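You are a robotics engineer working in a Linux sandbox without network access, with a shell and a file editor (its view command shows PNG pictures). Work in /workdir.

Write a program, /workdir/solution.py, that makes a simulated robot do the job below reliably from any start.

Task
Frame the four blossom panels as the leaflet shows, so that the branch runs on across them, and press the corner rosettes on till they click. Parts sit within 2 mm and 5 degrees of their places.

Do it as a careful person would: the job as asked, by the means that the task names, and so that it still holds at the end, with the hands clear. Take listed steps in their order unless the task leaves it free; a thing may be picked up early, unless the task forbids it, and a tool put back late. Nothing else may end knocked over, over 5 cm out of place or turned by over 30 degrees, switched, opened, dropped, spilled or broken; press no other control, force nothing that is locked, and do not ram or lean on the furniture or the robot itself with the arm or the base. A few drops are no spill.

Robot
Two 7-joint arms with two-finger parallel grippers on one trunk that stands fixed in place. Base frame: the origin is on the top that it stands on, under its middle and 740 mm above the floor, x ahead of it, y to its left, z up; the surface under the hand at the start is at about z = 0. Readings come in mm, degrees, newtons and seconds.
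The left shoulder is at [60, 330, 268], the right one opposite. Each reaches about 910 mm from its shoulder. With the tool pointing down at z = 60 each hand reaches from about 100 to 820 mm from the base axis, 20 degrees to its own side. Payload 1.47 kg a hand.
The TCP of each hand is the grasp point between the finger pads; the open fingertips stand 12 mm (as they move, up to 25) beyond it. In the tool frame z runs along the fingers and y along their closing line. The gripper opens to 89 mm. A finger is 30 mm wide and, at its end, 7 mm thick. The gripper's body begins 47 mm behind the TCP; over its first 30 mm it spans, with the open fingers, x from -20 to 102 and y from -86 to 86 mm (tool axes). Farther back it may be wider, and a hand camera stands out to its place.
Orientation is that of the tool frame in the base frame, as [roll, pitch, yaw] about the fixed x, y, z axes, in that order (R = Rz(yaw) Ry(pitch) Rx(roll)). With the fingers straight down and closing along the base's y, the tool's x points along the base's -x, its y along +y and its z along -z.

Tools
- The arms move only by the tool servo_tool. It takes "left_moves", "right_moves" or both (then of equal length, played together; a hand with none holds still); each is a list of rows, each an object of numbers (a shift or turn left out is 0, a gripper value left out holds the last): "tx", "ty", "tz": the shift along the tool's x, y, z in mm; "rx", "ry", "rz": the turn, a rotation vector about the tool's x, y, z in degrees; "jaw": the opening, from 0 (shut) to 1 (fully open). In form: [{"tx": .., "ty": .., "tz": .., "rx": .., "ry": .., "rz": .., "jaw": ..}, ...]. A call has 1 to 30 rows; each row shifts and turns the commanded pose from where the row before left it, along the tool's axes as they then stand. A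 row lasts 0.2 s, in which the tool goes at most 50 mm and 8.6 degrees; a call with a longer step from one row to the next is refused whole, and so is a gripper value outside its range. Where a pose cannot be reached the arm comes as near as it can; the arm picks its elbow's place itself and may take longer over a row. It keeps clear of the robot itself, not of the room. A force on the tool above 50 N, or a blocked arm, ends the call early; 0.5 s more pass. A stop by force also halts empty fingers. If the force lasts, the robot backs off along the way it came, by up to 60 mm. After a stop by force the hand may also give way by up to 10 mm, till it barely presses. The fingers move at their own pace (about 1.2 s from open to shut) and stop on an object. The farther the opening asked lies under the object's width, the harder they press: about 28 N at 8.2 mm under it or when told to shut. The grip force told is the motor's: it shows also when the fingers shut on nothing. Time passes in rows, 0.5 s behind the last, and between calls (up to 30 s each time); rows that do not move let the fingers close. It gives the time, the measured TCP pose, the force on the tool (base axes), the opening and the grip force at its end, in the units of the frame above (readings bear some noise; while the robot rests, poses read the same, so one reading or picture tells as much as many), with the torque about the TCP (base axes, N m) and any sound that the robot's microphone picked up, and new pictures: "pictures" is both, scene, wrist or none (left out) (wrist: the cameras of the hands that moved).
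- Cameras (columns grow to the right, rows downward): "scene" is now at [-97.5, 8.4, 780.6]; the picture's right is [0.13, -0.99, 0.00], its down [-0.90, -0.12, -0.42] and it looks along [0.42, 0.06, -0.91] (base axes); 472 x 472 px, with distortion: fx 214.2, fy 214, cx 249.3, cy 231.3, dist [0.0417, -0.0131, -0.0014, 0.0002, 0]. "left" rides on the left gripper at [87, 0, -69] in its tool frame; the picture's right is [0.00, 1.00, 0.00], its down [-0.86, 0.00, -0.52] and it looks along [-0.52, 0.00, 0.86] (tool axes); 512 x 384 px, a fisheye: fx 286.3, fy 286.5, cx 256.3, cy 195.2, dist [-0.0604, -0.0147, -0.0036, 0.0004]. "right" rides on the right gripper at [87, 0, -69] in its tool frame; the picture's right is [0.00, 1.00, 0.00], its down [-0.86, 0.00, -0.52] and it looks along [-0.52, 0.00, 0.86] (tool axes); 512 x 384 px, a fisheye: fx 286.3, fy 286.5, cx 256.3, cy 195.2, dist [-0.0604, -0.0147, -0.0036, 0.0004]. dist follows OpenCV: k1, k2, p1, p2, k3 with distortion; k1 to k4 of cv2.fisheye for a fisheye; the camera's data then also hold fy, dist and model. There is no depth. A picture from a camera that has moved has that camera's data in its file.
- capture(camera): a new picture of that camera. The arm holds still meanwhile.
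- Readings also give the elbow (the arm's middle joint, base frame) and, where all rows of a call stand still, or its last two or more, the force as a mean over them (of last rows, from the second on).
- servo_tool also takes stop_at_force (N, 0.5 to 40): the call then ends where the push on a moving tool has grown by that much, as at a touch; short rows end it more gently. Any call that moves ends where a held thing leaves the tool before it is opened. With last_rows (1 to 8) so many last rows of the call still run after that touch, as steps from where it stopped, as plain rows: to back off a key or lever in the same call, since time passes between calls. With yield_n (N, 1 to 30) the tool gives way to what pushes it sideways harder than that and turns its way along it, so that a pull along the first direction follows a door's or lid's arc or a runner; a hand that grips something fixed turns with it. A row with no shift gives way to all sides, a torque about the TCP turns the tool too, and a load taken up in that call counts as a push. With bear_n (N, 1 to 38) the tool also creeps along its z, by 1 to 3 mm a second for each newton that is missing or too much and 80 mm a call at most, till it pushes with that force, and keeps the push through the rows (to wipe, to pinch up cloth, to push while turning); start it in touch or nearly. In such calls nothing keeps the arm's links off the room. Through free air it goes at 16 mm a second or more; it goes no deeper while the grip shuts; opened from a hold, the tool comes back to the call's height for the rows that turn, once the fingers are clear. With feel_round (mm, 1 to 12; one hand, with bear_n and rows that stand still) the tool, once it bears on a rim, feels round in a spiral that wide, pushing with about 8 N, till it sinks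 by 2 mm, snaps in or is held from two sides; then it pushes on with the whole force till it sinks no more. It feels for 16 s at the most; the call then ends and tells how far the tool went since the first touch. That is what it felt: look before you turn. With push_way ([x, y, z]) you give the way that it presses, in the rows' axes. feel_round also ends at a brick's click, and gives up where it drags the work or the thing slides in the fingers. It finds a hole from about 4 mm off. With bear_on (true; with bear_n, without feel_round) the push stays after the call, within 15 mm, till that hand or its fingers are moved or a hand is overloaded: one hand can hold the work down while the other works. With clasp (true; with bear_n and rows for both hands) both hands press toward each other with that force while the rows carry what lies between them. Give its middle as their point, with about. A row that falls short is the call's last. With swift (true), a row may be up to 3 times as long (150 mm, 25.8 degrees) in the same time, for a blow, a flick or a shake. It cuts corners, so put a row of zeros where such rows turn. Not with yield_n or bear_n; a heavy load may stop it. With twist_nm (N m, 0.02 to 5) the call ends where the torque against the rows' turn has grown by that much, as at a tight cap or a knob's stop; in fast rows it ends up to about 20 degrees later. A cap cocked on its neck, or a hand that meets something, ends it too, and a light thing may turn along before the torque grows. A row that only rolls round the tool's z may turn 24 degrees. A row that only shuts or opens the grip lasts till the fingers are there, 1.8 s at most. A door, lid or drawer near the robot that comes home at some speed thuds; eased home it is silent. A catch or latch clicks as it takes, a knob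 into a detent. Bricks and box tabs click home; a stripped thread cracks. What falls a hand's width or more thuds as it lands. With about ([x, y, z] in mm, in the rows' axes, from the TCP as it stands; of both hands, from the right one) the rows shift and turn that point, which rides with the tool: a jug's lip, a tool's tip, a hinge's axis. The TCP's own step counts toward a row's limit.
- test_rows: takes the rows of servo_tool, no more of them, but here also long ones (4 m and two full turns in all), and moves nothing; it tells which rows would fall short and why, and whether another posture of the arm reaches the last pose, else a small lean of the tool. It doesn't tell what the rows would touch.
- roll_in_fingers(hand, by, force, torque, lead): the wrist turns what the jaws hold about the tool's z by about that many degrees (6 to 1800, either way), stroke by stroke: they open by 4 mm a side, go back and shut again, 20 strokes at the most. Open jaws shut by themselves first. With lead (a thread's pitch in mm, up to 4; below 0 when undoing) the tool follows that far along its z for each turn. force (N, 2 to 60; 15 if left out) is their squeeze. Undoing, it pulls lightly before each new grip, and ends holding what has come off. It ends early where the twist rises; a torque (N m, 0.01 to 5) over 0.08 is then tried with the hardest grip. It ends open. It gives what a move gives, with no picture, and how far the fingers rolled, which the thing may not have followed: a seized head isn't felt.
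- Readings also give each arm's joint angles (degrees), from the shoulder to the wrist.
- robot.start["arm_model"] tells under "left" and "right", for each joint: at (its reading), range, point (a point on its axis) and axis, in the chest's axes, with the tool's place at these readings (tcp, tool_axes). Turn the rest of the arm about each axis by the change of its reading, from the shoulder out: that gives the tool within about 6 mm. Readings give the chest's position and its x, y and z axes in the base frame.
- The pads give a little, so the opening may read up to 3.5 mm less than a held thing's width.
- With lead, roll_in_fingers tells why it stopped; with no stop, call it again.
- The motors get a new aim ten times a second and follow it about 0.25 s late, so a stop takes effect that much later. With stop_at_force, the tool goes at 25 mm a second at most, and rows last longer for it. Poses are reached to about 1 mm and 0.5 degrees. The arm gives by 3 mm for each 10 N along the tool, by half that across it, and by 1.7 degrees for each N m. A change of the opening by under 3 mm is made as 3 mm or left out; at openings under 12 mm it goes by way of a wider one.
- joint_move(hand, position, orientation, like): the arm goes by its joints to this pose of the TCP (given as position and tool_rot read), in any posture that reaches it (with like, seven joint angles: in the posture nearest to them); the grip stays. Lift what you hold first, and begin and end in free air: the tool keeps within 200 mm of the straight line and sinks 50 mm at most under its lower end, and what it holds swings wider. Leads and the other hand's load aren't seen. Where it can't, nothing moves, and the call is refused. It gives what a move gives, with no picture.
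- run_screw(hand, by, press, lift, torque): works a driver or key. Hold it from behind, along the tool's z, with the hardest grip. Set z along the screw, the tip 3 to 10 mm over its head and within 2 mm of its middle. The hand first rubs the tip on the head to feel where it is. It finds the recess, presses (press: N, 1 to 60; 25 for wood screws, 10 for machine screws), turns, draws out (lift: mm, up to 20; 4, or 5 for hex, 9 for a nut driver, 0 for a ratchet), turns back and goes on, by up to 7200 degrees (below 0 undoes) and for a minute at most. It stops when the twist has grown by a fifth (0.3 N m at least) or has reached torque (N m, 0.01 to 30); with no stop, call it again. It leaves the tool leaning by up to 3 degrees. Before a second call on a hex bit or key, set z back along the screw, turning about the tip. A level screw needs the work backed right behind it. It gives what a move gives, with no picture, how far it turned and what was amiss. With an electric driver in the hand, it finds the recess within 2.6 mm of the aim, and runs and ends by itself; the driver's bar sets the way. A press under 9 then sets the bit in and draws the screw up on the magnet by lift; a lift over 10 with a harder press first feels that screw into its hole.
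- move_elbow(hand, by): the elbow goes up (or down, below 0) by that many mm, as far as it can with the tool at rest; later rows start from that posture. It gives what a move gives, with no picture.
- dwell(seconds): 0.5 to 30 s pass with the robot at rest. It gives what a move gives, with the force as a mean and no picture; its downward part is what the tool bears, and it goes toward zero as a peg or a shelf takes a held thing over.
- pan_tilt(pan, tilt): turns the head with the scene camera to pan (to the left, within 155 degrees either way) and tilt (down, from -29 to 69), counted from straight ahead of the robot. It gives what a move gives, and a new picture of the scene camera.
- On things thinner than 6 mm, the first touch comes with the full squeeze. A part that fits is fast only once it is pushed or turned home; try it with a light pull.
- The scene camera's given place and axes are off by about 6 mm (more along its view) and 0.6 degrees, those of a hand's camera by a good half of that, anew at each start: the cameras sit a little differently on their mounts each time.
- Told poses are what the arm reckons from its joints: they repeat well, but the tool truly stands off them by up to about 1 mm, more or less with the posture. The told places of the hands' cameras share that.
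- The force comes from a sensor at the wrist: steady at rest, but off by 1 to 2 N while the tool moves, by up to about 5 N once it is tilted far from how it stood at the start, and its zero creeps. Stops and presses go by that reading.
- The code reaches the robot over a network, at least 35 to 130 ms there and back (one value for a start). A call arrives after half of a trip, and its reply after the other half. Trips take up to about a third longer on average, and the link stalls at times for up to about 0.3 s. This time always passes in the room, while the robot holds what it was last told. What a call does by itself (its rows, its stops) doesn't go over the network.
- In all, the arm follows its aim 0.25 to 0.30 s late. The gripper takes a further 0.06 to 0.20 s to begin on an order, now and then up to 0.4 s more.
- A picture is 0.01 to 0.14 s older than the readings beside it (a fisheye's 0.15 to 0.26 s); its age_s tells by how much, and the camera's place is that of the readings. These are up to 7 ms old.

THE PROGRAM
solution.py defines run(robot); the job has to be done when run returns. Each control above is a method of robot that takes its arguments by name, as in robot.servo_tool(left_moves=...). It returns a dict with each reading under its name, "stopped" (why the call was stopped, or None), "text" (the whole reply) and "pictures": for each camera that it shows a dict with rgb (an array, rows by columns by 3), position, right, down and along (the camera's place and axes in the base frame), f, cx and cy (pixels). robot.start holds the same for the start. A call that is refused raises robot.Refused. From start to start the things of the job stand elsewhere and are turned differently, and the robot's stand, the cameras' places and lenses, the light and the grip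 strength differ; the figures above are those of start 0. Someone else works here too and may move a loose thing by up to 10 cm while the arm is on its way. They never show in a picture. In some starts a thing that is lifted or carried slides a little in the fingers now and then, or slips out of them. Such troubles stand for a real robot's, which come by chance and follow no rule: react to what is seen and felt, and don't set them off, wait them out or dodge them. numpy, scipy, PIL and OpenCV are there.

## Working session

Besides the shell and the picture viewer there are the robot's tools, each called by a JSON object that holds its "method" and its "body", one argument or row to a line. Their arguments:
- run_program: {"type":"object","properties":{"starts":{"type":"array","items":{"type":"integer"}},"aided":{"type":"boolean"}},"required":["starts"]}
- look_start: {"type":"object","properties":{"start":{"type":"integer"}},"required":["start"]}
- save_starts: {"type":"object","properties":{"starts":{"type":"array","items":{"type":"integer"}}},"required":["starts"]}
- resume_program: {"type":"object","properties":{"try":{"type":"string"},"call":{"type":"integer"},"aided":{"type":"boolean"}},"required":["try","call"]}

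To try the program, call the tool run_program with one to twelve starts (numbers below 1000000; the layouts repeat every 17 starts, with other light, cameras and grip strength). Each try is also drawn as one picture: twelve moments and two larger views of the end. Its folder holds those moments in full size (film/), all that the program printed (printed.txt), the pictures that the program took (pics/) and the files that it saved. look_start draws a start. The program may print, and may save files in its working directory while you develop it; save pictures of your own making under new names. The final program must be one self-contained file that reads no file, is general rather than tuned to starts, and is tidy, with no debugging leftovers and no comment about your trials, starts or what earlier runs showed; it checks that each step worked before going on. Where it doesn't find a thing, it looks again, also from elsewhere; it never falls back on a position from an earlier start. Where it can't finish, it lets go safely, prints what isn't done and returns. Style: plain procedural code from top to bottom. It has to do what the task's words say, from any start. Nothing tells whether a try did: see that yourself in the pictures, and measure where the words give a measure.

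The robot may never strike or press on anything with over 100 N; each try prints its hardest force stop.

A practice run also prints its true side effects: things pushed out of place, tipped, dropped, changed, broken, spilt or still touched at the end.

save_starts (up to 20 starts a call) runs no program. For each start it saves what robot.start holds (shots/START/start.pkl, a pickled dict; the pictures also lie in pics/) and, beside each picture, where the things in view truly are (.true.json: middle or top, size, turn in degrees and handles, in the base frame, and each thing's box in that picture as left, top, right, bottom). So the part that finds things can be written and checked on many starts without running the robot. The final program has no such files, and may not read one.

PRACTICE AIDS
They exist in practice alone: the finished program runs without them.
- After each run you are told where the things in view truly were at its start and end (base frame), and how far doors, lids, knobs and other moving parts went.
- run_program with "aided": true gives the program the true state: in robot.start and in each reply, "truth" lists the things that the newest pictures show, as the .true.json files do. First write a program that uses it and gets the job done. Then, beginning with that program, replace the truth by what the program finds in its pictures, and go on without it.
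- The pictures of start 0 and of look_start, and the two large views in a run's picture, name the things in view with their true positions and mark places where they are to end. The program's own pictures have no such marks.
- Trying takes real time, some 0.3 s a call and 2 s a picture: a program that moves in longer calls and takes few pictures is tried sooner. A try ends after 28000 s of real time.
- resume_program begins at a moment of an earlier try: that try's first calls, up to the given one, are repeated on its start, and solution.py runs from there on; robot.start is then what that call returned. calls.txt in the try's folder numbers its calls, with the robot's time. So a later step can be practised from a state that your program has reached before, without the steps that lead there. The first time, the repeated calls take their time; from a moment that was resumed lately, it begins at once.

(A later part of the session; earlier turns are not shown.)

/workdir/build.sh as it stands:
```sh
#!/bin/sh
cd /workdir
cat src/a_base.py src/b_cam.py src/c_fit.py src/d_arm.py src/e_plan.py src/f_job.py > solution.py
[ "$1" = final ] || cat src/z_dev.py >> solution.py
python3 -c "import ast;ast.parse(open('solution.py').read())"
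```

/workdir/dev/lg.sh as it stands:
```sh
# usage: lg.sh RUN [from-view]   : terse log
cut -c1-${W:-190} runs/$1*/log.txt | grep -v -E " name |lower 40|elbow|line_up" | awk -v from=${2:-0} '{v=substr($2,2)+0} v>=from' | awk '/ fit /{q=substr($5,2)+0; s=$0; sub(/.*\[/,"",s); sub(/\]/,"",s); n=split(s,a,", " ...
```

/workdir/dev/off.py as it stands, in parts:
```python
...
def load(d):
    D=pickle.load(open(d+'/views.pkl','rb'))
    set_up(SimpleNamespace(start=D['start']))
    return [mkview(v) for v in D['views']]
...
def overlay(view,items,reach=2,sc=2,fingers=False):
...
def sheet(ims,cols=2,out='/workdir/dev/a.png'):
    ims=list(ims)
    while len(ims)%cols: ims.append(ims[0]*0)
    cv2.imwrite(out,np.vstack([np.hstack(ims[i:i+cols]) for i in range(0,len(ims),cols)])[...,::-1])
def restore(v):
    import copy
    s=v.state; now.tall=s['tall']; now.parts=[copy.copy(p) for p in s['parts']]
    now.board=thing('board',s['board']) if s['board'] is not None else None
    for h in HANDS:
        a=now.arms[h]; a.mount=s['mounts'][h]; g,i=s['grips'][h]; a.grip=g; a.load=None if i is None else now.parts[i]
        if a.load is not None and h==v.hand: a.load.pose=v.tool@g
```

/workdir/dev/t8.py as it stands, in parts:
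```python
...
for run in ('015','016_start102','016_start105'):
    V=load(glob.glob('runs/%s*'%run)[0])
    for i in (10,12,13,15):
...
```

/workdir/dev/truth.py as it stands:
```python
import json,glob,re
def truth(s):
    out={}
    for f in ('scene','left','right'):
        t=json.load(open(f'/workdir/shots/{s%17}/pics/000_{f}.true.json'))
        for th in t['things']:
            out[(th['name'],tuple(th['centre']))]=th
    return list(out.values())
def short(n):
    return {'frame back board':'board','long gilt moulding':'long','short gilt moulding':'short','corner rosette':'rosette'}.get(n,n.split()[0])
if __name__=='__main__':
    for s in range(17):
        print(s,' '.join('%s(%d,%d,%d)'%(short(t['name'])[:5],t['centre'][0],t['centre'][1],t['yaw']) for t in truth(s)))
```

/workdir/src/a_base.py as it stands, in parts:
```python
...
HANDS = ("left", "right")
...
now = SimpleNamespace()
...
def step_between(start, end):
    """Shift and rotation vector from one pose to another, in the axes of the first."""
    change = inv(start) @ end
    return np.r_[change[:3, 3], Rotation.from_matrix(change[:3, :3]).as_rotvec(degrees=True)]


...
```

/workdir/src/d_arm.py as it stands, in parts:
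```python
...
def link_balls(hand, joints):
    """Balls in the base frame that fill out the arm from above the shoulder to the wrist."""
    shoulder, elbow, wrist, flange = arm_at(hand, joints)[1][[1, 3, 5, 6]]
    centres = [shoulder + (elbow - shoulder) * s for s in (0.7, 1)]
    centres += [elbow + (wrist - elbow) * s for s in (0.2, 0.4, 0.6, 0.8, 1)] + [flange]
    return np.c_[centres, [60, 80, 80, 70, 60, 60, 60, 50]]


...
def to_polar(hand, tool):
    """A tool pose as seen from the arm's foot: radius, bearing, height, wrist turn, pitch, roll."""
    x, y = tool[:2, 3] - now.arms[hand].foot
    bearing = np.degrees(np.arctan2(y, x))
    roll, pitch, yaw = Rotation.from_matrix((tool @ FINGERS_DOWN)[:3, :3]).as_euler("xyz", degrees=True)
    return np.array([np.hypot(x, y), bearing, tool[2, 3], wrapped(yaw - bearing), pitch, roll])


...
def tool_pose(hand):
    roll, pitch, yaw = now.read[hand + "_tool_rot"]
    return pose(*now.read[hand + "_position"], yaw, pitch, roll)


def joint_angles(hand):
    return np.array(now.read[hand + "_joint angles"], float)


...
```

View /workdir/runs/018_start111/film.png

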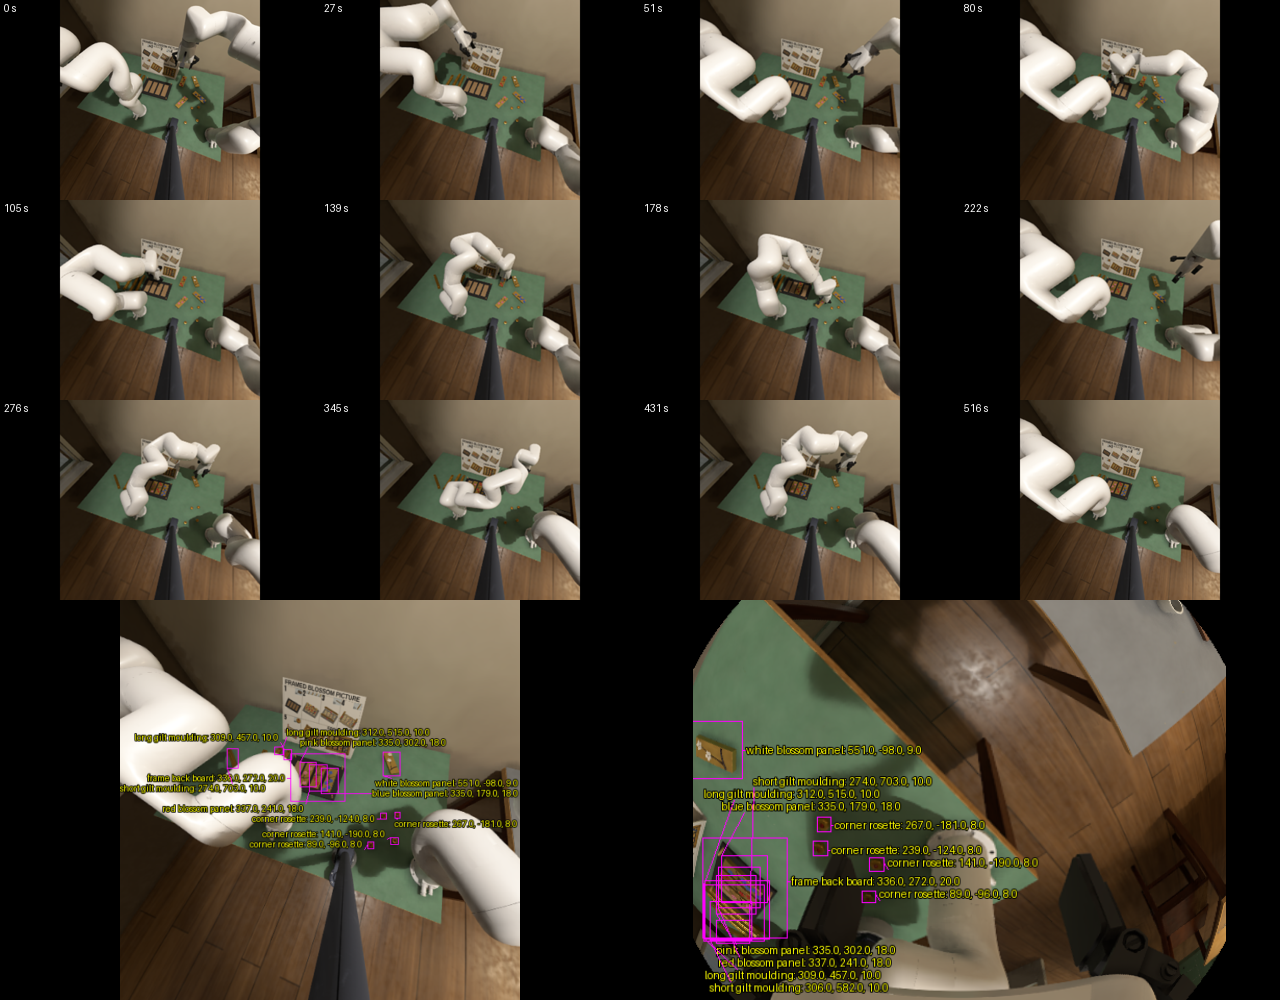

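```bash
cd /workdir && for r in 104 108 109 110 111 112 113; do echo == $r; grep -B7 TROUBLE runs/018_start$r/log.txt | grep -v -E "line_up|elbow| name |^--|parts" | cut -c1-170 | uniq -f2 | tail -22; done
```

```text
== 104
  509 v68 PLAN rosette [138.0, -257.0] ('relay', 9.0, 'left', 'gap', 39, 'shift', 9.0, 'pick', [584.0, -82.0, 29.0, -11.0, -52.0], 'put', [520.0, -79.0, 29.0, -11.0, -52.
  515 v68   TEST ['left_moves'] 10 left hand would fall short: row 10 (row 10: the arm would meet the robot's body; short by 5.0 mm and 1.0 degrees; no clear posture reac
  515 v68   TEST ['left_moves'] 15 left hand would fall short: row 15 (row 15: the arm would meet the robot's body; short by 5.0 mm and 0.0 degrees; no clear posture reac
  515 v68   TEST ['left_moves'] 16 left hand would fall short: row 16 (row 16: the arm would meet the robot's body; short by 5.0 mm and 0.0 degrees; no clear posture reac
  515 v68   TEST ['left_moves'] 17 left hand would fall short: row 17 (row 17: the arm would meet the robot's body; short by 6.0 mm and 1.0 degrees; no clear posture reac
  515 v68   no travel left [584.0, -82.0, 84.0, -11.0, -52.0, -0.0]
  515 v68 TROUBLE no way to the rosette
== 108
  538 v82    fit board q0.98 [-0.2, 0.4, 0.4, 0.1, -0.0, 0.0]
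  541 v82   lower 8.5 False [258.3, 231.0, 64.7] F [-0.7, 0.5, 0.1] 
  544 v82   lower 7.5 True [257.7, 230.9, 59.7] F [-0.3, 0.6, -0.6] 
  544 v83    fit short q1.00 [0.2, -0.0, 0.1, 0.0, -0.6, 0.0]
  544 v83    fit board q0.99 [0.0, -0.6, 0.2, 0.0, -0.0, -0.3]
  544 v83   off_seat short [0.8, 10.9] [0.7, -0.4, 9.6, 0.3, -0.7, 0.1]
  546 v83 TROUBLE the short will not go in
== 109
  477 v65 DONE long
  477 v65 PLAN short [357.0, 235.0] ('direct', 0.4, 'left', 'gap', 39, 'shift', 8.0, 'pick', [320.0, -17.0, 37.0, 15.0, 0.0], 'put', [590.0, -60.0, 49.0, -57.0, 0.0])
  485 v66    fit short q1.00 [0.1, 0.3, -0.4, 0.0, -0.1, 0.0]
  492 v66   lower 40.0 False [366.3, 234.9, 35.8] F [-0.1, 0.5, 1.1] 
  494 v66   grip left
  496 v67    fit short q1.00 [0.2, 0.1, 0.0, 0.0, -0.2, 0.1]
  499 v67   !! left stopped in row 7 (left hand): the held thing left the tool; the commanded pose is now the measured one None [414.2, 65.6, 92.8] 15
  499 v67 TROUBLE stopped in row 7 (left hand): the held thing left the tool; the commanded pose is now the measured one
  633 v87    fit board q0.99 [-0.2, 0.1, -0.3, 0.0, -0.1, 0.1]
  636 v87   lower 8.5 False [358.6, -169.0, 59.2] F [-0.8, 0.8, 0.7] 
  638 v87   lower 5.3 False [359.0, -169.4, 53.9] F [-3.2, 3.5, 2.4] 
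  639 v88    fit short q0.50 [0.2, 0.1, 0.5, -0.0, 0.0, 0.0]
  639 v88    fit short q0.50 [0.2, 0.0, 0.4, -0.0, 0.0, 0.0]
  639 v88    fit short q0.50 [0.2, 0.1, 0.5, -0.0, 0.1, -0.0]
  639 v88 TROUBLE the short does not sit in the fingers as it should
== 110
  115 v15 PLAN blue [298.0, -265.0] ('direct', 0.8, 'left', 'gap', 61, 'shift', 18.0, 'pick', [643.0, -67.0, 30.0, -101.0, -0.0], 'put', [536.0, -61.0, 39.0, 63.0, -0.0])
  134 v16    fit blue q1.00 [-0.7, 1.0, 0.2, -0.0, 0.0, -0.2]
  142 v16   lower 40.0 False [316.3, -261.7, 30.2] F [0.0, -0.1, 0.5] 
  144 v16   grip left
  145 v16   !! left stopped in row 4 (left hand): the held thing left the tool; the commanded pose is now the measured one None [315.7, -261.1, 84.1] 4
  145 v16 TROUBLE stopped in row 4 (left hand): the held thing left the tool; the commanded pose is now the measured one
  438 v52 DONE pink
  438 v52 PLAN long [286.0, 207.0] ('direct', 0.2, 'left', 'gap', 39, 'shift', 50.0, 'pick', [302.0, -24.0, 36.0, 23.0, 0.0], 'put', [467.0, -66.0, 49.0, -22.0, -0.0])
  446 v53    fit long q1.00 [-0.2, -0.0, -0.0, -0.0, -0.0, 0.0]
  453 v53   lower 40.0 False [336.0, 206.5, 36.0] F [0.1, 0.0, 0.6] 
  454 v53   grip left
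  456 v53   !! left stopped in row 4 (left hand): the held thing left the tool; the commanded pose is now the measured one None [336.2, 206.2, 90.4] 4
  456 v53 TROUBLE stopped in row 4 (left hand): the held thing left the tool; the commanded pose is now the measured one
  768 v93   TEST ['left_moves'] 25 left hand would fall short: row 19, 20, 21, 22, 23, 24, 25 (row 19: the arm would meet the other arm; short by 24.0 mm and 2.0 degrees;
  768 v93 PLAN rosette [188.0, -215.0] ('direct', 3.0, 'left', 'gap', 39, 'shift', 1.0, 'pick', [559.0, -77.0, 30.0, -44.0, -15.0], 'put', [545.0, -69.0, 62.0, 3.0, -15.0
  783 v94    fit rosette q1.00 [-0.7, 2.0, -0.3, -0.0, 0.0, 2.2]
  783 v94    fit rosette q1.00 [-0.1, 2.1, -0.3, -0.0, 0.0, -12.5]
  783 v94    fit rosette q1.00 [-1.2, 1.8, -0.3, -0.0, 0.0, 16.8]
  790 v94   lower 40.0 False [188.7, -214.1, 32.7] F [0.3, -0.4, 0.2] 
  790 v94 TROUBLE the fingers met something above the rosette
== 111
  250 v36 DONE blue
  250 v36   no travel right [270.0, -70.0, 330.0, 0.0, 0.0, -0.0]
  260 v36 PLAN white [552.0, -98.0] ('direct', 1.6, 'left', 'gap', 61, 'shift', 18.0, 'pick', [646.0, -43.0, 30.0, 71.0, 0.0], 'put', [258.0, 8.0, 39.0, -7.0, -0.0])
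  277 v37    fit white q1.00 [-0.8, -0.1, 1.0, -0.0, 0.1, -0.0]
  277 v37 TROUBLE the panel is not where it was
  322 v45   no travel right [270.0, -82.0, 330.0, 90.0, -28.0, -0.0]
  322 v45   no travel right [270.0, -70.0, 330.0, 0.0, 0.0, -0.0]
  332 v45 PLAN white [552.0, -98.0] ('direct', 1.5, 'left', 'gap', 61, 'shift', 18.0, 'pick', [646.0, -43.0, 30.0, 71.0, -0.0], 'put', [259.0, 8.0, 39.0, -7.0, 0.0])
  351 v46    fit white q1.00 [-0.5, 0.2, 0.8, 0.0, 0.1, 0.2]
  351 v46 TROUBLE the panel is not where it was
  401 v55   no travel right [270.0, -58.0, 330.0, 90.0, -28.0, -0.0]
  401 v55   no travel right [270.0, -70.0, 330.0, 0.0, 0.0, -0.0]
  410 v55 PLAN white [552.0, -98.0] ('direct', 1.6, 'left', 'gap', 61, 'shift', 18.0, 'pick', [646.0, -43.0, 30.0, 71.0, 0.0], 'put', [259.0, 8.0, 38.0, -7.0, 0.0])
  428 v56    fit white q1.00 [-0.5, 0.4, 1.1, -0.0, 0.1, 0.1]
  428 v56 TROUBLE the panel is not where it was
  476 v65   no travel right [270.0, -70.0, 330.0, 90.0, -28.0, -0.0]
  476 v65   no travel right [270.0, -70.0, 330.0, 0.0, 0.0, -0.0]
  485 v65 PLAN white [552.0, -98.0] ('direct', 1.6, 'left', 'gap', 61, 'shift', 18.0, 'pick', [646.0, -43.0, 30.0, 71.0, 0.0], 'put', [258.0, 8.0, 39.0, -7.0, 0.0])
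  503 v66    fit white q1.00 [-0.9, -0.0, 0.5, -0.0, 0.0, 0.0]
  503 v66 TROUBLE the panel is not where it was
== 112
  221 v38    fit white q1.00 [-0.1, 0.0, 0.0, 0.1, 0.0, 0.0]
  221 v38    fit board q0.87 [-0.2, 0.1, 0.7, -0.0, -0.0, -0.1]
  227 v38   lower 8.5 True [534.5, 182.8, 40.6] F [-0.5, 0.5, 1.2] 
  228 v39    fit white q0.96 [-0.1, -0.1, 0.1, -0.0, -0.2, -0.1]
  228 v39    fit board q0.91 [0.3, 0.2, 0.5, 0.0, -0.0, 0.2]
  228 v39   off_seat white [0.5, 3.3] [0.3, 0.3, 3.3, -0.1, 0.0, -0.2]
  229 v39 TROUBLE the panel will not go in
  337 v51   off_seat pink [0.6, 0.9] [0.5, 0.4, 0.8, 0.0, 0.1, -0.2]
  340 v52    fit board q0.98 [-0.2, -0.3, 0.2, 0.0, -0.0, 0.1]
  340 v52    fit pink q1.00 [0.0, -0.3, 0.6, 0.2, -0.1, -0.2]
  340 v52   off_seat pink [0.5, 0.8] [0.0, -0.3, 0.6, 0.2, -0.1, -0.2]
  340 v52 DONE pink
  340 v52 PLAN white [392.0, 312.0] ('direct', 0.1, 'left', 'gap', 61, 'shift', 18.0, 'pick', [321.0, -5.0, 31.0, 51.0, -0.0], 'put', [463.0, -14.0, 39.0, -35.0, -0.0])
  348 v53    fit white q0.00 [0.0, -0.0, 0.0, 0.0, 0.0, 0.0]
  348 v53 TROUBLE the panel is not where it was
== 113
  248 v33 TROUBLE the panel does not sit in the fingers as it should
  574 v81   TEST ['left_moves'] 24 left hand would fall short: row 18, 19, 20, 21, 22, 23, 24 (row 18: the arm would meet the robot's body; short by 16.0 mm and 0.0 degre
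  574 v81   TEST ['left_moves'] 18 left hand would fall short: row 16, 17, 18 (row 16: the arm would meet the robot's body; short by 83.0 mm and 0.0 degrees; no clear pos
  574 v81 PLAN short [136.0, 352.0] ('relay', 9.2, 'left', 'gap', 39, 'shift', 72.0, 'pick', [123.0, 50.0, 40.0, -142.0, -42.0], 'put', [360.0, -4.0, 40.0, 64.0, -42.0])
  587 v82    fit short q1.00 [-0.8, -2.0, 0.5, -0.0, -0.0, -0.2]
  587 v82   TEST ['left_moves'] 5 left hand would fall short: row 1 (row 1: the arm would meet the robot's body; short by 21.0 mm and 0.0 degrees; no clear posture reache
  587 v82 PLAN short [138.0, 351.0] None
  587 v82 TROUBLE no short found that a hand can take
  656 v92   TEST ['left_moves'] 16 left hand would fall short: row 12, 13, 14, 15, 16 (row 12: the arm would meet the robot's body; short by 49.0 mm and 0.0 degrees; no c
  656 v92   TEST ['left_moves'] 16 left hand would fall short: row 12, 13, 14, 15, 16 (row 12: the arm would meet the robot's body; short by 39.0 mm and 0.0 degrees; no c
  656 v92 PLAN short [137.0, 348.0] ('relay', 10.8, 'left', 'gap', 39, 'shift', 72.0, 'pick', [121.0, 48.0, 40.0, -141.0, -42.0], 'put', [394.0, 2.0, 40.0, 58.0, -42.0])
  669 v93    fit short q1.00 [2.4, -1.0, 0.2, 0.0, -0.1, 0.0]
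  669 v93   TEST ['left_moves'] 5 left hand would fall short: row 1, 2, 3 (row 1: the arm would meet the robot's body; short by 20.0 mm and 0.0 degrees; no clear posture 
  669 v93 PLAN short [138.0, 351.0] None
  669 v93 TROUBLE no short found that a hand can take
  740 v103   TEST ['left_moves'] 16 left hand would fall short: row 12, 13, 14, 15, 16 (row 12: the arm would meet the robot's body; short by 49.0 mm and 0.0 degrees; no 
  740 v103   TEST ['left_moves'] 16 left hand would fall short: row 12, 13, 14, 15, 16 (row 12: the arm would meet the robot's body; short by 39.0 mm and 0.0 degrees; no 
  740 v103 PLAN short [137.0, 350.0] ('relay', 11.8, 'left', 'gap', 39, 'shift', 72.0, 'pick', [122.0, 49.0, 40.0, -142.0, -42.0], 'put', [379.0, 29.0, 40.0, -59.0, -42.0
  754 v104    fit short q1.00 [0.3, -1.9, 0.5, -0.0, -0.0, -0.0]
  754 v104   TEST ['left_moves'] 5 left hand would fall short: row 1 (row 1: the arm would meet the robot's body; short by 21.0 mm and 0.0 degrees; no clear posture reach
  754 v104 PLAN short [139.0, 351.0] None
  754 v104 TROUBLE no short found that a hand can take
```

```bash
cd /workdir && grep -E "lower|off_seat|PLAN|line_up" runs/018_start108/log.txt | awk '{v=substr($2,2)+0} v>=57 && v<=70' | cut -c1-150 | head -26; echo; grep -E "lower|off_seat|PLAN|line_up" runs/018_start112/log.txt | awk '{v=substr($2,2)+0} v>=15 && v<=39' | cut -c1-150 | grep -v line_up | head -30;  sh dev/lg.sh 018_start113 28 | head -14
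```

```text
  429 v57   lower 40.0 False [316.4, 577.1, 40.3] F [-0.2, 0.1, -0.2] 
  442 v60   line_up [-0.28, 0.15, 0.28, 0.03, -0.09, -0.16]
  443 v60   lower 8.5 False [261.6, 235.3, 65.6] F [-0.4, 0.5, -0.5] 
  446 v60   lower 10.1 True [260.9, 235.1, 58.0] F [0.5, 0.4, 0.2] 
  447 v61   off_seat short [1.3, 11.0] [1.1, 0.1, 5.6, 0.3, -3.1, 0.1]
  451 v62   line_up [0.13, -0.01, -0.13, 0.12, -0.11, -0.18]
  453 v62   lower 8.5 True [257.4, 235.0, 69.9] F [-0.5, 0.1, 0.2] 
  454 v63   off_seat short [3.6, 18.1] [-1.2, -2.9, 18.0, 0.1, -0.0, -0.4]
  459 v64   line_up [0.28, -0.25, -0.18, -0.45, 0.21, 0.09]
  461 v64   lower 8.5 False [260.9, 233.5, 63.9] F [0.4, 0.3, -0.4] 
  463 v64   lower 8.0 False [260.4, 233.9, 57.7] F [0.9, 1.7, 4.4] 
  464 v65   off_seat short [1.4, 11.8] [1.2, -0.0, 5.9, -0.3, -3.3, -0.0]
  467 v66   line_up [-0.34, -0.14, -0.26, 0.14, 0.16, 0.12]
  469 v66   lower 8.5 False [259.9, 231.7, 62.7] F [0.4, 0.5, -0.1] 
  472 v66   lower 6.6 True [259.9, 231.6, 60.7] F [2.9, 2.0, -1.4] 
  472 v67   off_seat short [1.7, 11.7] [1.6, 0.1, 9.6, 0.4, -1.2, 0.2]
  479 v68   line_up [0.77, 0.32, -0.15, -0.24, -0.09, -0.15]
  481 v68   lower 8.5 False [260.3, 232.0, 64.1] F [-0.3, 0.4, -0.3] 
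  483 v68   lower 7.3 False [259.7, 231.2, 58.3] F [2.4, -0.3, 3.2] 
  484 v69   off_seat short [0.5, 10.7] [0.2, -0.2, 7.7, 0.1, 1.7, 0.2]
  489 v70   line_up [-0.4, -0.01, -0.13, -0.05, -0.04, -0.31]
  490 v70   lower 8.5 False [259.1, 231.6, 65.7] F [3.1, 0.9, 0.9] 
  493 v70   lower 8.8 True [259.1, 231.7, 60.0] F [2.8, 1.8, -0.3] 

  147 v16   lower 8.5 True [534.2, 183.6, 39.9] F [-0.6, 0.6, 0.9] 
  148 v17   off_seat white [0.3, 2.1] [-0.3, -0.2, 2.0, 0.0, -0.1, 0.0]
  153 v18   lower 8.5 True [531.9, 181.8, 41.0] F [-0.6, 0.6, 0.8] 
  154 v19   off_seat white [3.0, 3.2] [0.0, -2.8, 3.0, -0.2, -0.2, -0.2]
  160 v20   lower 8.5 True [534.0, 183.3, 40.2] F [-0.6, 0.4, 1.0] 
  161 v21   off_seat white [0.4, 2.7] [-0.3, -0.0, 2.4, -0.3, 0.2, -0.3]
  168 v22   lower 8.5 True [534.1, 183.2, 40.5] F [-0.6, 0.7, 1.0] 
  169 v23   off_seat white [0.4, 3.0] [0.3, 0.3, 2.6, -0.2, -0.3, 0.0]
  175 v24   lower 8.5 True [533.7, 183.7, 40.5] F [-1.0, 0.1, 1.3] 
  176 v25   off_seat white [0.9, 3.1] [-0.8, 0.1, 2.7, -0.4, 0.2, 0.2]
  181 v26   lower 8.5 True [534.0, 182.7, 40.8] F [-1.1, 0.4, 1.4] 
  182 v27   off_seat white [0.5, 3.3] [0.3, -0.0, 3.2, 0.1, 0.1, -0.3]
  188 v28   lower 8.5 True [534.7, 183.1, 40.9] F [-0.9, 0.5, 1.4] 
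  189 v29   off_seat white [0.8, 3.1] [0.4, 0.7, 3.0, -0.1, 0.1, -0.1]
  197 v30   lower 8.5 True [535.9, 184.6, 41.8] F [-0.3, 0.0, 0.8] 
  198 v31   off_seat white [2.7, 4.0] [0.2, 2.6, 3.9, 0.1, -0.1, -0.0]
  203 v32   lower 8.5 True [533.2, 183.5, 40.9] F [-0.7, 0.5, 1.0] 
  204 v33   off_seat white [0.8, 3.1] [-0.7, -0.1, 3.0, 0.1, -0.0, -0.0]
  210 v34   lower 8.5 True [535.9, 181.1, 40.9] F [-0.8, 0.8, 0.8] 
  211 v35   off_seat white [2.6, 4.6] [2.4, -0.3, 3.6, 0.2, -0.7, -0.3]
  218 v36   lower 8.5 True [533.4, 184.2, 40.8] F [-0.4, 0.1, 1.0] 
  219 v37   off_seat white [1.2, 3.5] [-1.1, 0.1, 3.3, 0.0, 0.2, 0.0]
  227 v38   lower 8.5 True [534.5, 182.8, 40.6] F [-0.5, 0.5, 1.2] 
  228 v39   off_seat white [0.5, 3.3] [0.3, 0.3, 3.3, -0.1, 0.0, -0.2]
  240 v39   lower 29.0 True [407.2, 326.8, 29.3] F [-0.6, -0.3, 1.0] 
  225 v29   lower 8.5 True [307.1, -0.5, 43.8] F [-0.2, -0.3, 1.4] 
  225 v30   off_seat pink [0.0, 1.0] [0.0, -0.0, 0.8, 0.0, -0.1, 0.0]
  228 v31   off_seat pink [0.2, 1.2] [-0.0, -0.2, 0.9, 0.0, -0.2, 0.0]
  228 v31 DONE pink
  228 v31   TEST ['left_moves'] 15 left hand would fall short: row 11 (row 11: the arm would meet the other arm; short by 35.0 mm and 3.0 degrees; no clear posture reaches the last pose from
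  228 v31 PLAN blue [198.0, -326.0] ('direct', 2.6, 'left', 'gap', 61, 'shift', 1.0, 'pick', [670.0, -78.0, 34.0, 102.0, 12.0], 'put', [528.0, -60.0, 41.0, 57.0, 12.0])
  245 v32   grip left
  248 v33    fit blue q0.00 [-0.0, -0.0, 0.0, 0.0, 0.1, 0.0]
  248 v33    fit blue q0.00 [-0.2, -0.0, 0.3, 0.0, 0.5, 0.0]
  248 v33    fit blue q0.00 [-0.0, -0.0, 0.0, 0.0, 0.0, 0.0]
  248 v33 TROUBLE the panel does not sit in the fingers as it should
  257 v33   lower 29.0 False [282.9, -261.0, 26.1] F [1.3, 0.5, 6.3] 
  316 v43 parts [('long', 340.0, 151.0, 1.0, 0), ('long', 341.0, 206.0, 2.0, 5), ('white', 472.0, -385.0, -0.0, -8), ('blue', 283.0, -261.0, 1.0, 30), ('short', 136.0, 352.0, 0.0, 88), ('sho
  316 v43 PLAN white [472.0, -385.0] ('direct', 0.0, 'right', 'gap', 61, 'shift', 18.0, 'pick', [397.0, -8.0, 30.0, -0.0, -0.0], 'put', [468.0, 57.0, 39.0, -59.0, -0.0])
```

```bash
cd /workdir && ./build.sh final && cat > dev/w.py <<'E'
# usage: w.py run:view ... : overlays of the state before each view
from off import *
ims=[]; raw='-r' in sys.argv; cur=None
for a in [a for a in sys.argv[1:] if a[0]!='-']:
    r,i=a.split(':')
    if r!=cur: V=load(glob.glob('runs/%s*'%r)[0]); cur=r
    v=V[int(i)]; restore(v)
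    im=overlay(v,[] if raw or now.board is None else [now.board]+now.parts,sc=1.5).copy(); cv2.putText(im,a,(5,20),0,.7,(255,255,0),2); ims.append(im)
sheet(ims,cols=min(2,len(ims)))
E
python3 dev/w.py 018_start108:83 018_start112:39 018_start111:37 018_start109:88 018_start113:33 018_start112:53
```

```text
(no output)
```

View /workdir/dev/a.png

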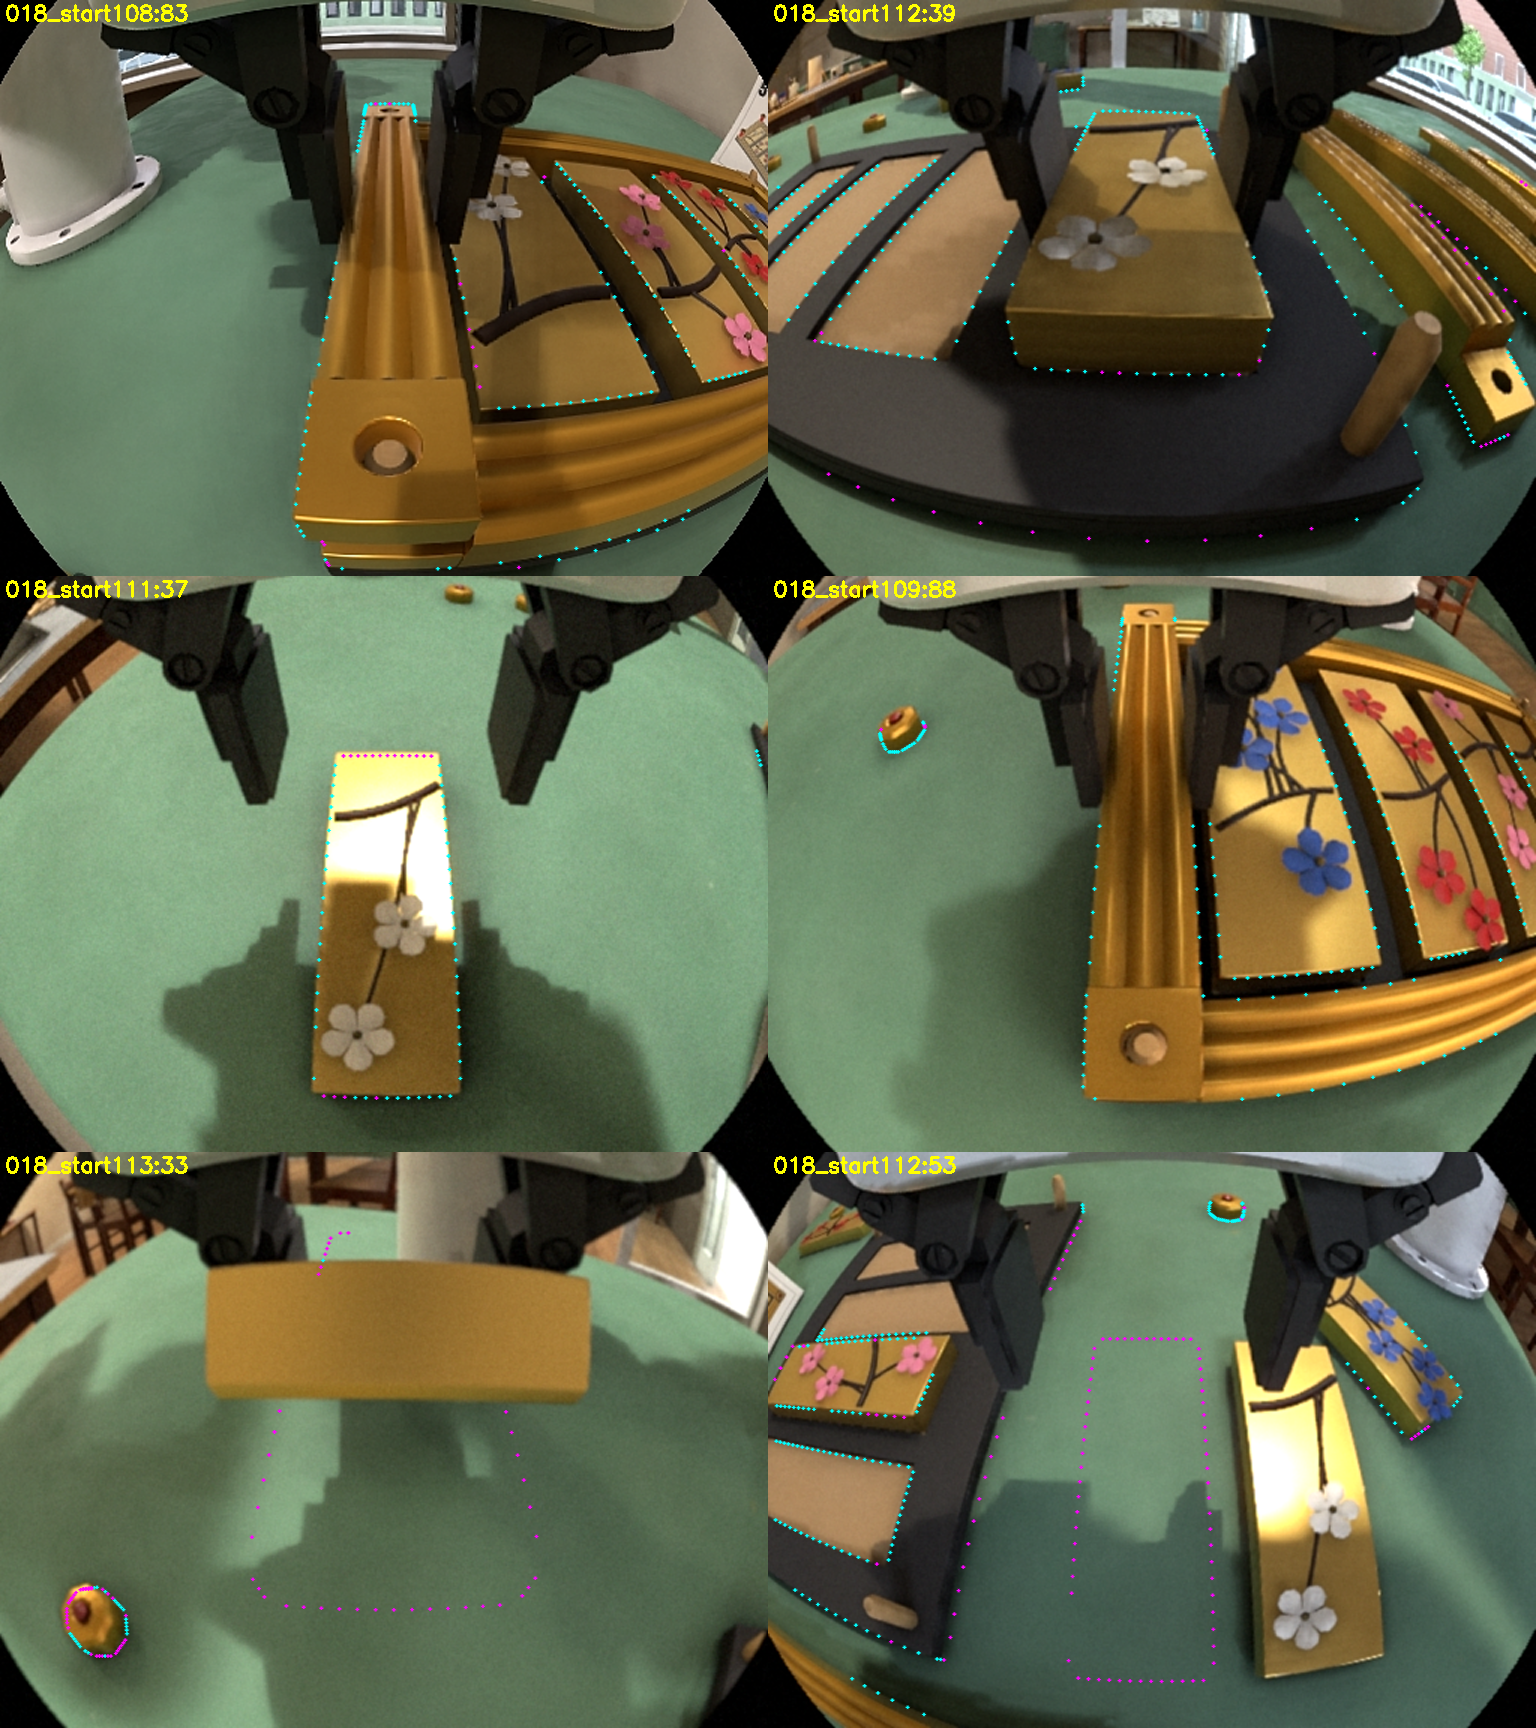

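```bash
cd /workdir && awk '$2=="v81"||$2=="v82"' runs/018_start113/log.txt | cut -c1-420 | tail -12; cat > dev/t.py <<'E'
from off import *
V=load('runs/018_start113')
for i in (82,93,104):
    v=V[i]; now.read=v.read; restore(v)
    for h in HANDS[:1]:
        print(i,h,joint_angles(h),to_polar(h,tool_pose(h)), '\n',link_balls(h,joint_angles(h))[:,:3].round().tolist())
        p=[p for p in now.parts if p.kind=='short' and p.seat is None][0]; print(step_between(p.pose,v.tool))
E
python3 dev/t.py; grep -n -E "^[0-9]+ 58[0-9]" runs/018_start113/calls.txt | head; awk '$2=="v68"' runs/018_start104/log.txt | cut -c1-250 | tail -12
```

```text
  574 v81    fit short q0.80 [-0.3, 0.2, 0.1, 0.0, -0.0, 0.2]
  574 v81   off_seat short [0.5, 0.1] [-0.3, 0.2, 0.1, 0.0, -0.0, 0.2]
  574 v81 DONE short
  574 v81   TEST ['left_moves'] 24 left hand would fall short: row 18, 19, 20, 21, 22, 23, 24 (row 18: the arm would meet the robot's body; short by 16.0 mm and 0.0 degrees; no clear posture reaches the last pose from here)
  574 v81   TEST ['left_moves'] 18 left hand would fall short: row 16, 17, 18 (row 16: the arm would meet the robot's body; short by 83.0 mm and 0.0 degrees; no clear posture reaches the last pose from here)
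  574 v81 PLAN short [136.0, 352.0] ('relay', 9.2, 'left', 'gap', 39, 'shift', 72.0, 'pick', [123.0, 50.0, 40.0, -142.0, -42.0], 'put', [360.0, -4.0, 40.0, 64.0, -42.0])
  585 v81   elbow left 4 -95 -86 158 -46 108 -101 -> -68 -19 -3 164 11 76 -169 [0.2, 0.3, 0.1, -0.2, -0.0, 0.1] 
  587 v82    fit short q1.00 [-0.8, -2.0, 0.5, -0.0, -0.0, -0.2]
  587 v82   TEST ['left_moves'] 5 left hand would fall short: row 1 (row 1: the arm would meet the robot's body; short by 21.0 mm and 0.0 degrees; no clear posture reaches the last pose from here)
  587 v82 PLAN short [138.0, 351.0] None
  587 v82 TROUBLE no short found that a hand can take
  599 v82   elbow left -19 -47 55 117 55 116 -139 -> 65 -19 0 122 27 86 -111 [-0.0, 0.1, -0.1, -0.1, -0.0, 0.1] 
82 left [ -67.5  -19.3   -3.3  163.7   10.6   76.4 -169.1] [ 122.85   49.49   95.2  -142.09  -42.     -0.1 ] 
 [[45.0, 300.0, 474.0], [39.0, 287.0, 562.0], [57.0, 336.0, 515.0], [76.0, 386.0, 469.0], [94.0, 435.0, 422.0], [112.0, 484.0, 375.0], [130.0, 533.0, 328.0], [144.0, 523.0, 206.0]]
[  71.58   -0.29   95.01   -0.19 -138.03   -0.16]
93 left [ -66.9  -20.1   -3.5  164.3   10.7   76.4 -168.8] [ 120.69   48.29   94.8  -141.09  -41.9    -0.  ] 
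 [[44.0, 298.0, 473.0], [37.0, 284.0, 561.0], [56.0, 333.0, 515.0], [74.0, 382.0, 468.0], [93.0, 431.0, 422.0], [112.0, 480.0, 375.0], [131.0, 530.0, 329.0], [145.0, 520.0, 207.0]]
[  71.58    0.36   94.64   -0.1  -138.09   -0.05]
104 left [ -66.2  -19.3   -4.5  163.8   10.3   76.3 -168.7] [ 121.86   49.09   94.4  -141.69  -42.1    -0.1 ] 
 [[44.0, 301.0, 474.0], [37.0, 288.0, 562.0], [56.0, 337.0, 515.0], [74.0, 386.0, 468.0], [93.0, 435.0, 421.0], [112.0, 484.0, 375.0], [130.0, 533.0, 328.0], [145.0, 523.0, 206.0]]
[  71.54    0.07   94.59   -0.06 -137.94   -0.09]
425:425 581.4 s servo_tool
426:426 582.6 s servo_tool
427:427 585.0 s joint_move
428:428 585.8 s servo_tool
429:429 586.6 s servo_tool
430:430 587.3 s test_rows
431:431 588.1 s servo_tool
432:432 589.7 s servo_tool
433:433 589.8 s test_rows
  509 v68 DONE rosette
  509 v68   TEST ['left_moves'] 12 left hand would fall short: row 8 (row 8: the arm would meet the other arm; short by 18.0 mm and 3.0 degrees; no clear posture reaches the last pose from here; it does with the tool turned by [-14.0, 1.0, 6.0] degre
  509 v68   TEST ['left_moves'] 16 left hand would fall short: row 11 (row 11: the arm would meet the other arm; short by 26.0 mm and 8.0 degrees; another posture of the arm reaches the last pose)
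  509 v68 PLAN rosette [138.0, -257.0] ('relay', 9.0, 'left', 'gap', 39, 'shift', 9.0, 'pick', [584.0, -82.0, 29.0, -11.0, -52.0], 'put', [520.0, -79.0, 29.0, -11.0, -52.0])
  515 v68   TEST ['left_moves'] 10 left hand would fall short: row 10 (row 10: the arm would meet the robot's body; short by 5.0 mm and 1.0 degrees; no clear posture reaches the last pose from here; it does with the tool turned by [-20.0, 14.0, -17.0
  515 v68   TEST ['left_moves'] 15 left hand would fall short: row 15 (row 15: the arm would meet the robot's body; short by 5.0 mm and 0.0 degrees; no clear posture reaches the last pose from here; it does with the tool turned by [-20.0, 14.0, -17.0
  515 v68   TEST ['left_moves'] 16 left hand would fall short: row 16 (row 16: the arm would meet the robot's body; short by 5.0 mm and 0.0 degrees; no clear posture reaches the last pose from here; it does with the tool turned by [-20.0, 14.0, -17.0
  515 v68   TEST ['left_moves'] 16 left hand would fall short: row 16 (row 16: the arm would meet the robot's body; short by 5.0 mm and 0.0 degrees; no clear posture reaches the last pose from here; it does with the tool turned by [-20.0, 14.0, -17.0
  515 v68   TEST ['left_moves'] 17 left hand would fall short: row 17 (row 17: the arm would meet the robot's body; short by 6.0 mm and 1.0 degrees; no clear posture reaches the last pose from here; it does with the tool turned by [-20.0, 14.0, -17.0
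  515 v68   no travel left [584.0, -82.0, 84.0, -11.0, -52.0, -0.0]
  515 v68 TROUBLE no way to the rosette
  524 v68   elbow left 73 -6 -27 110 25 83 -107 -> 44 -5 0 109 27 85 -109 [0.3, -0.4, -0.1, -0.1, 0.1, -0.2] 
```

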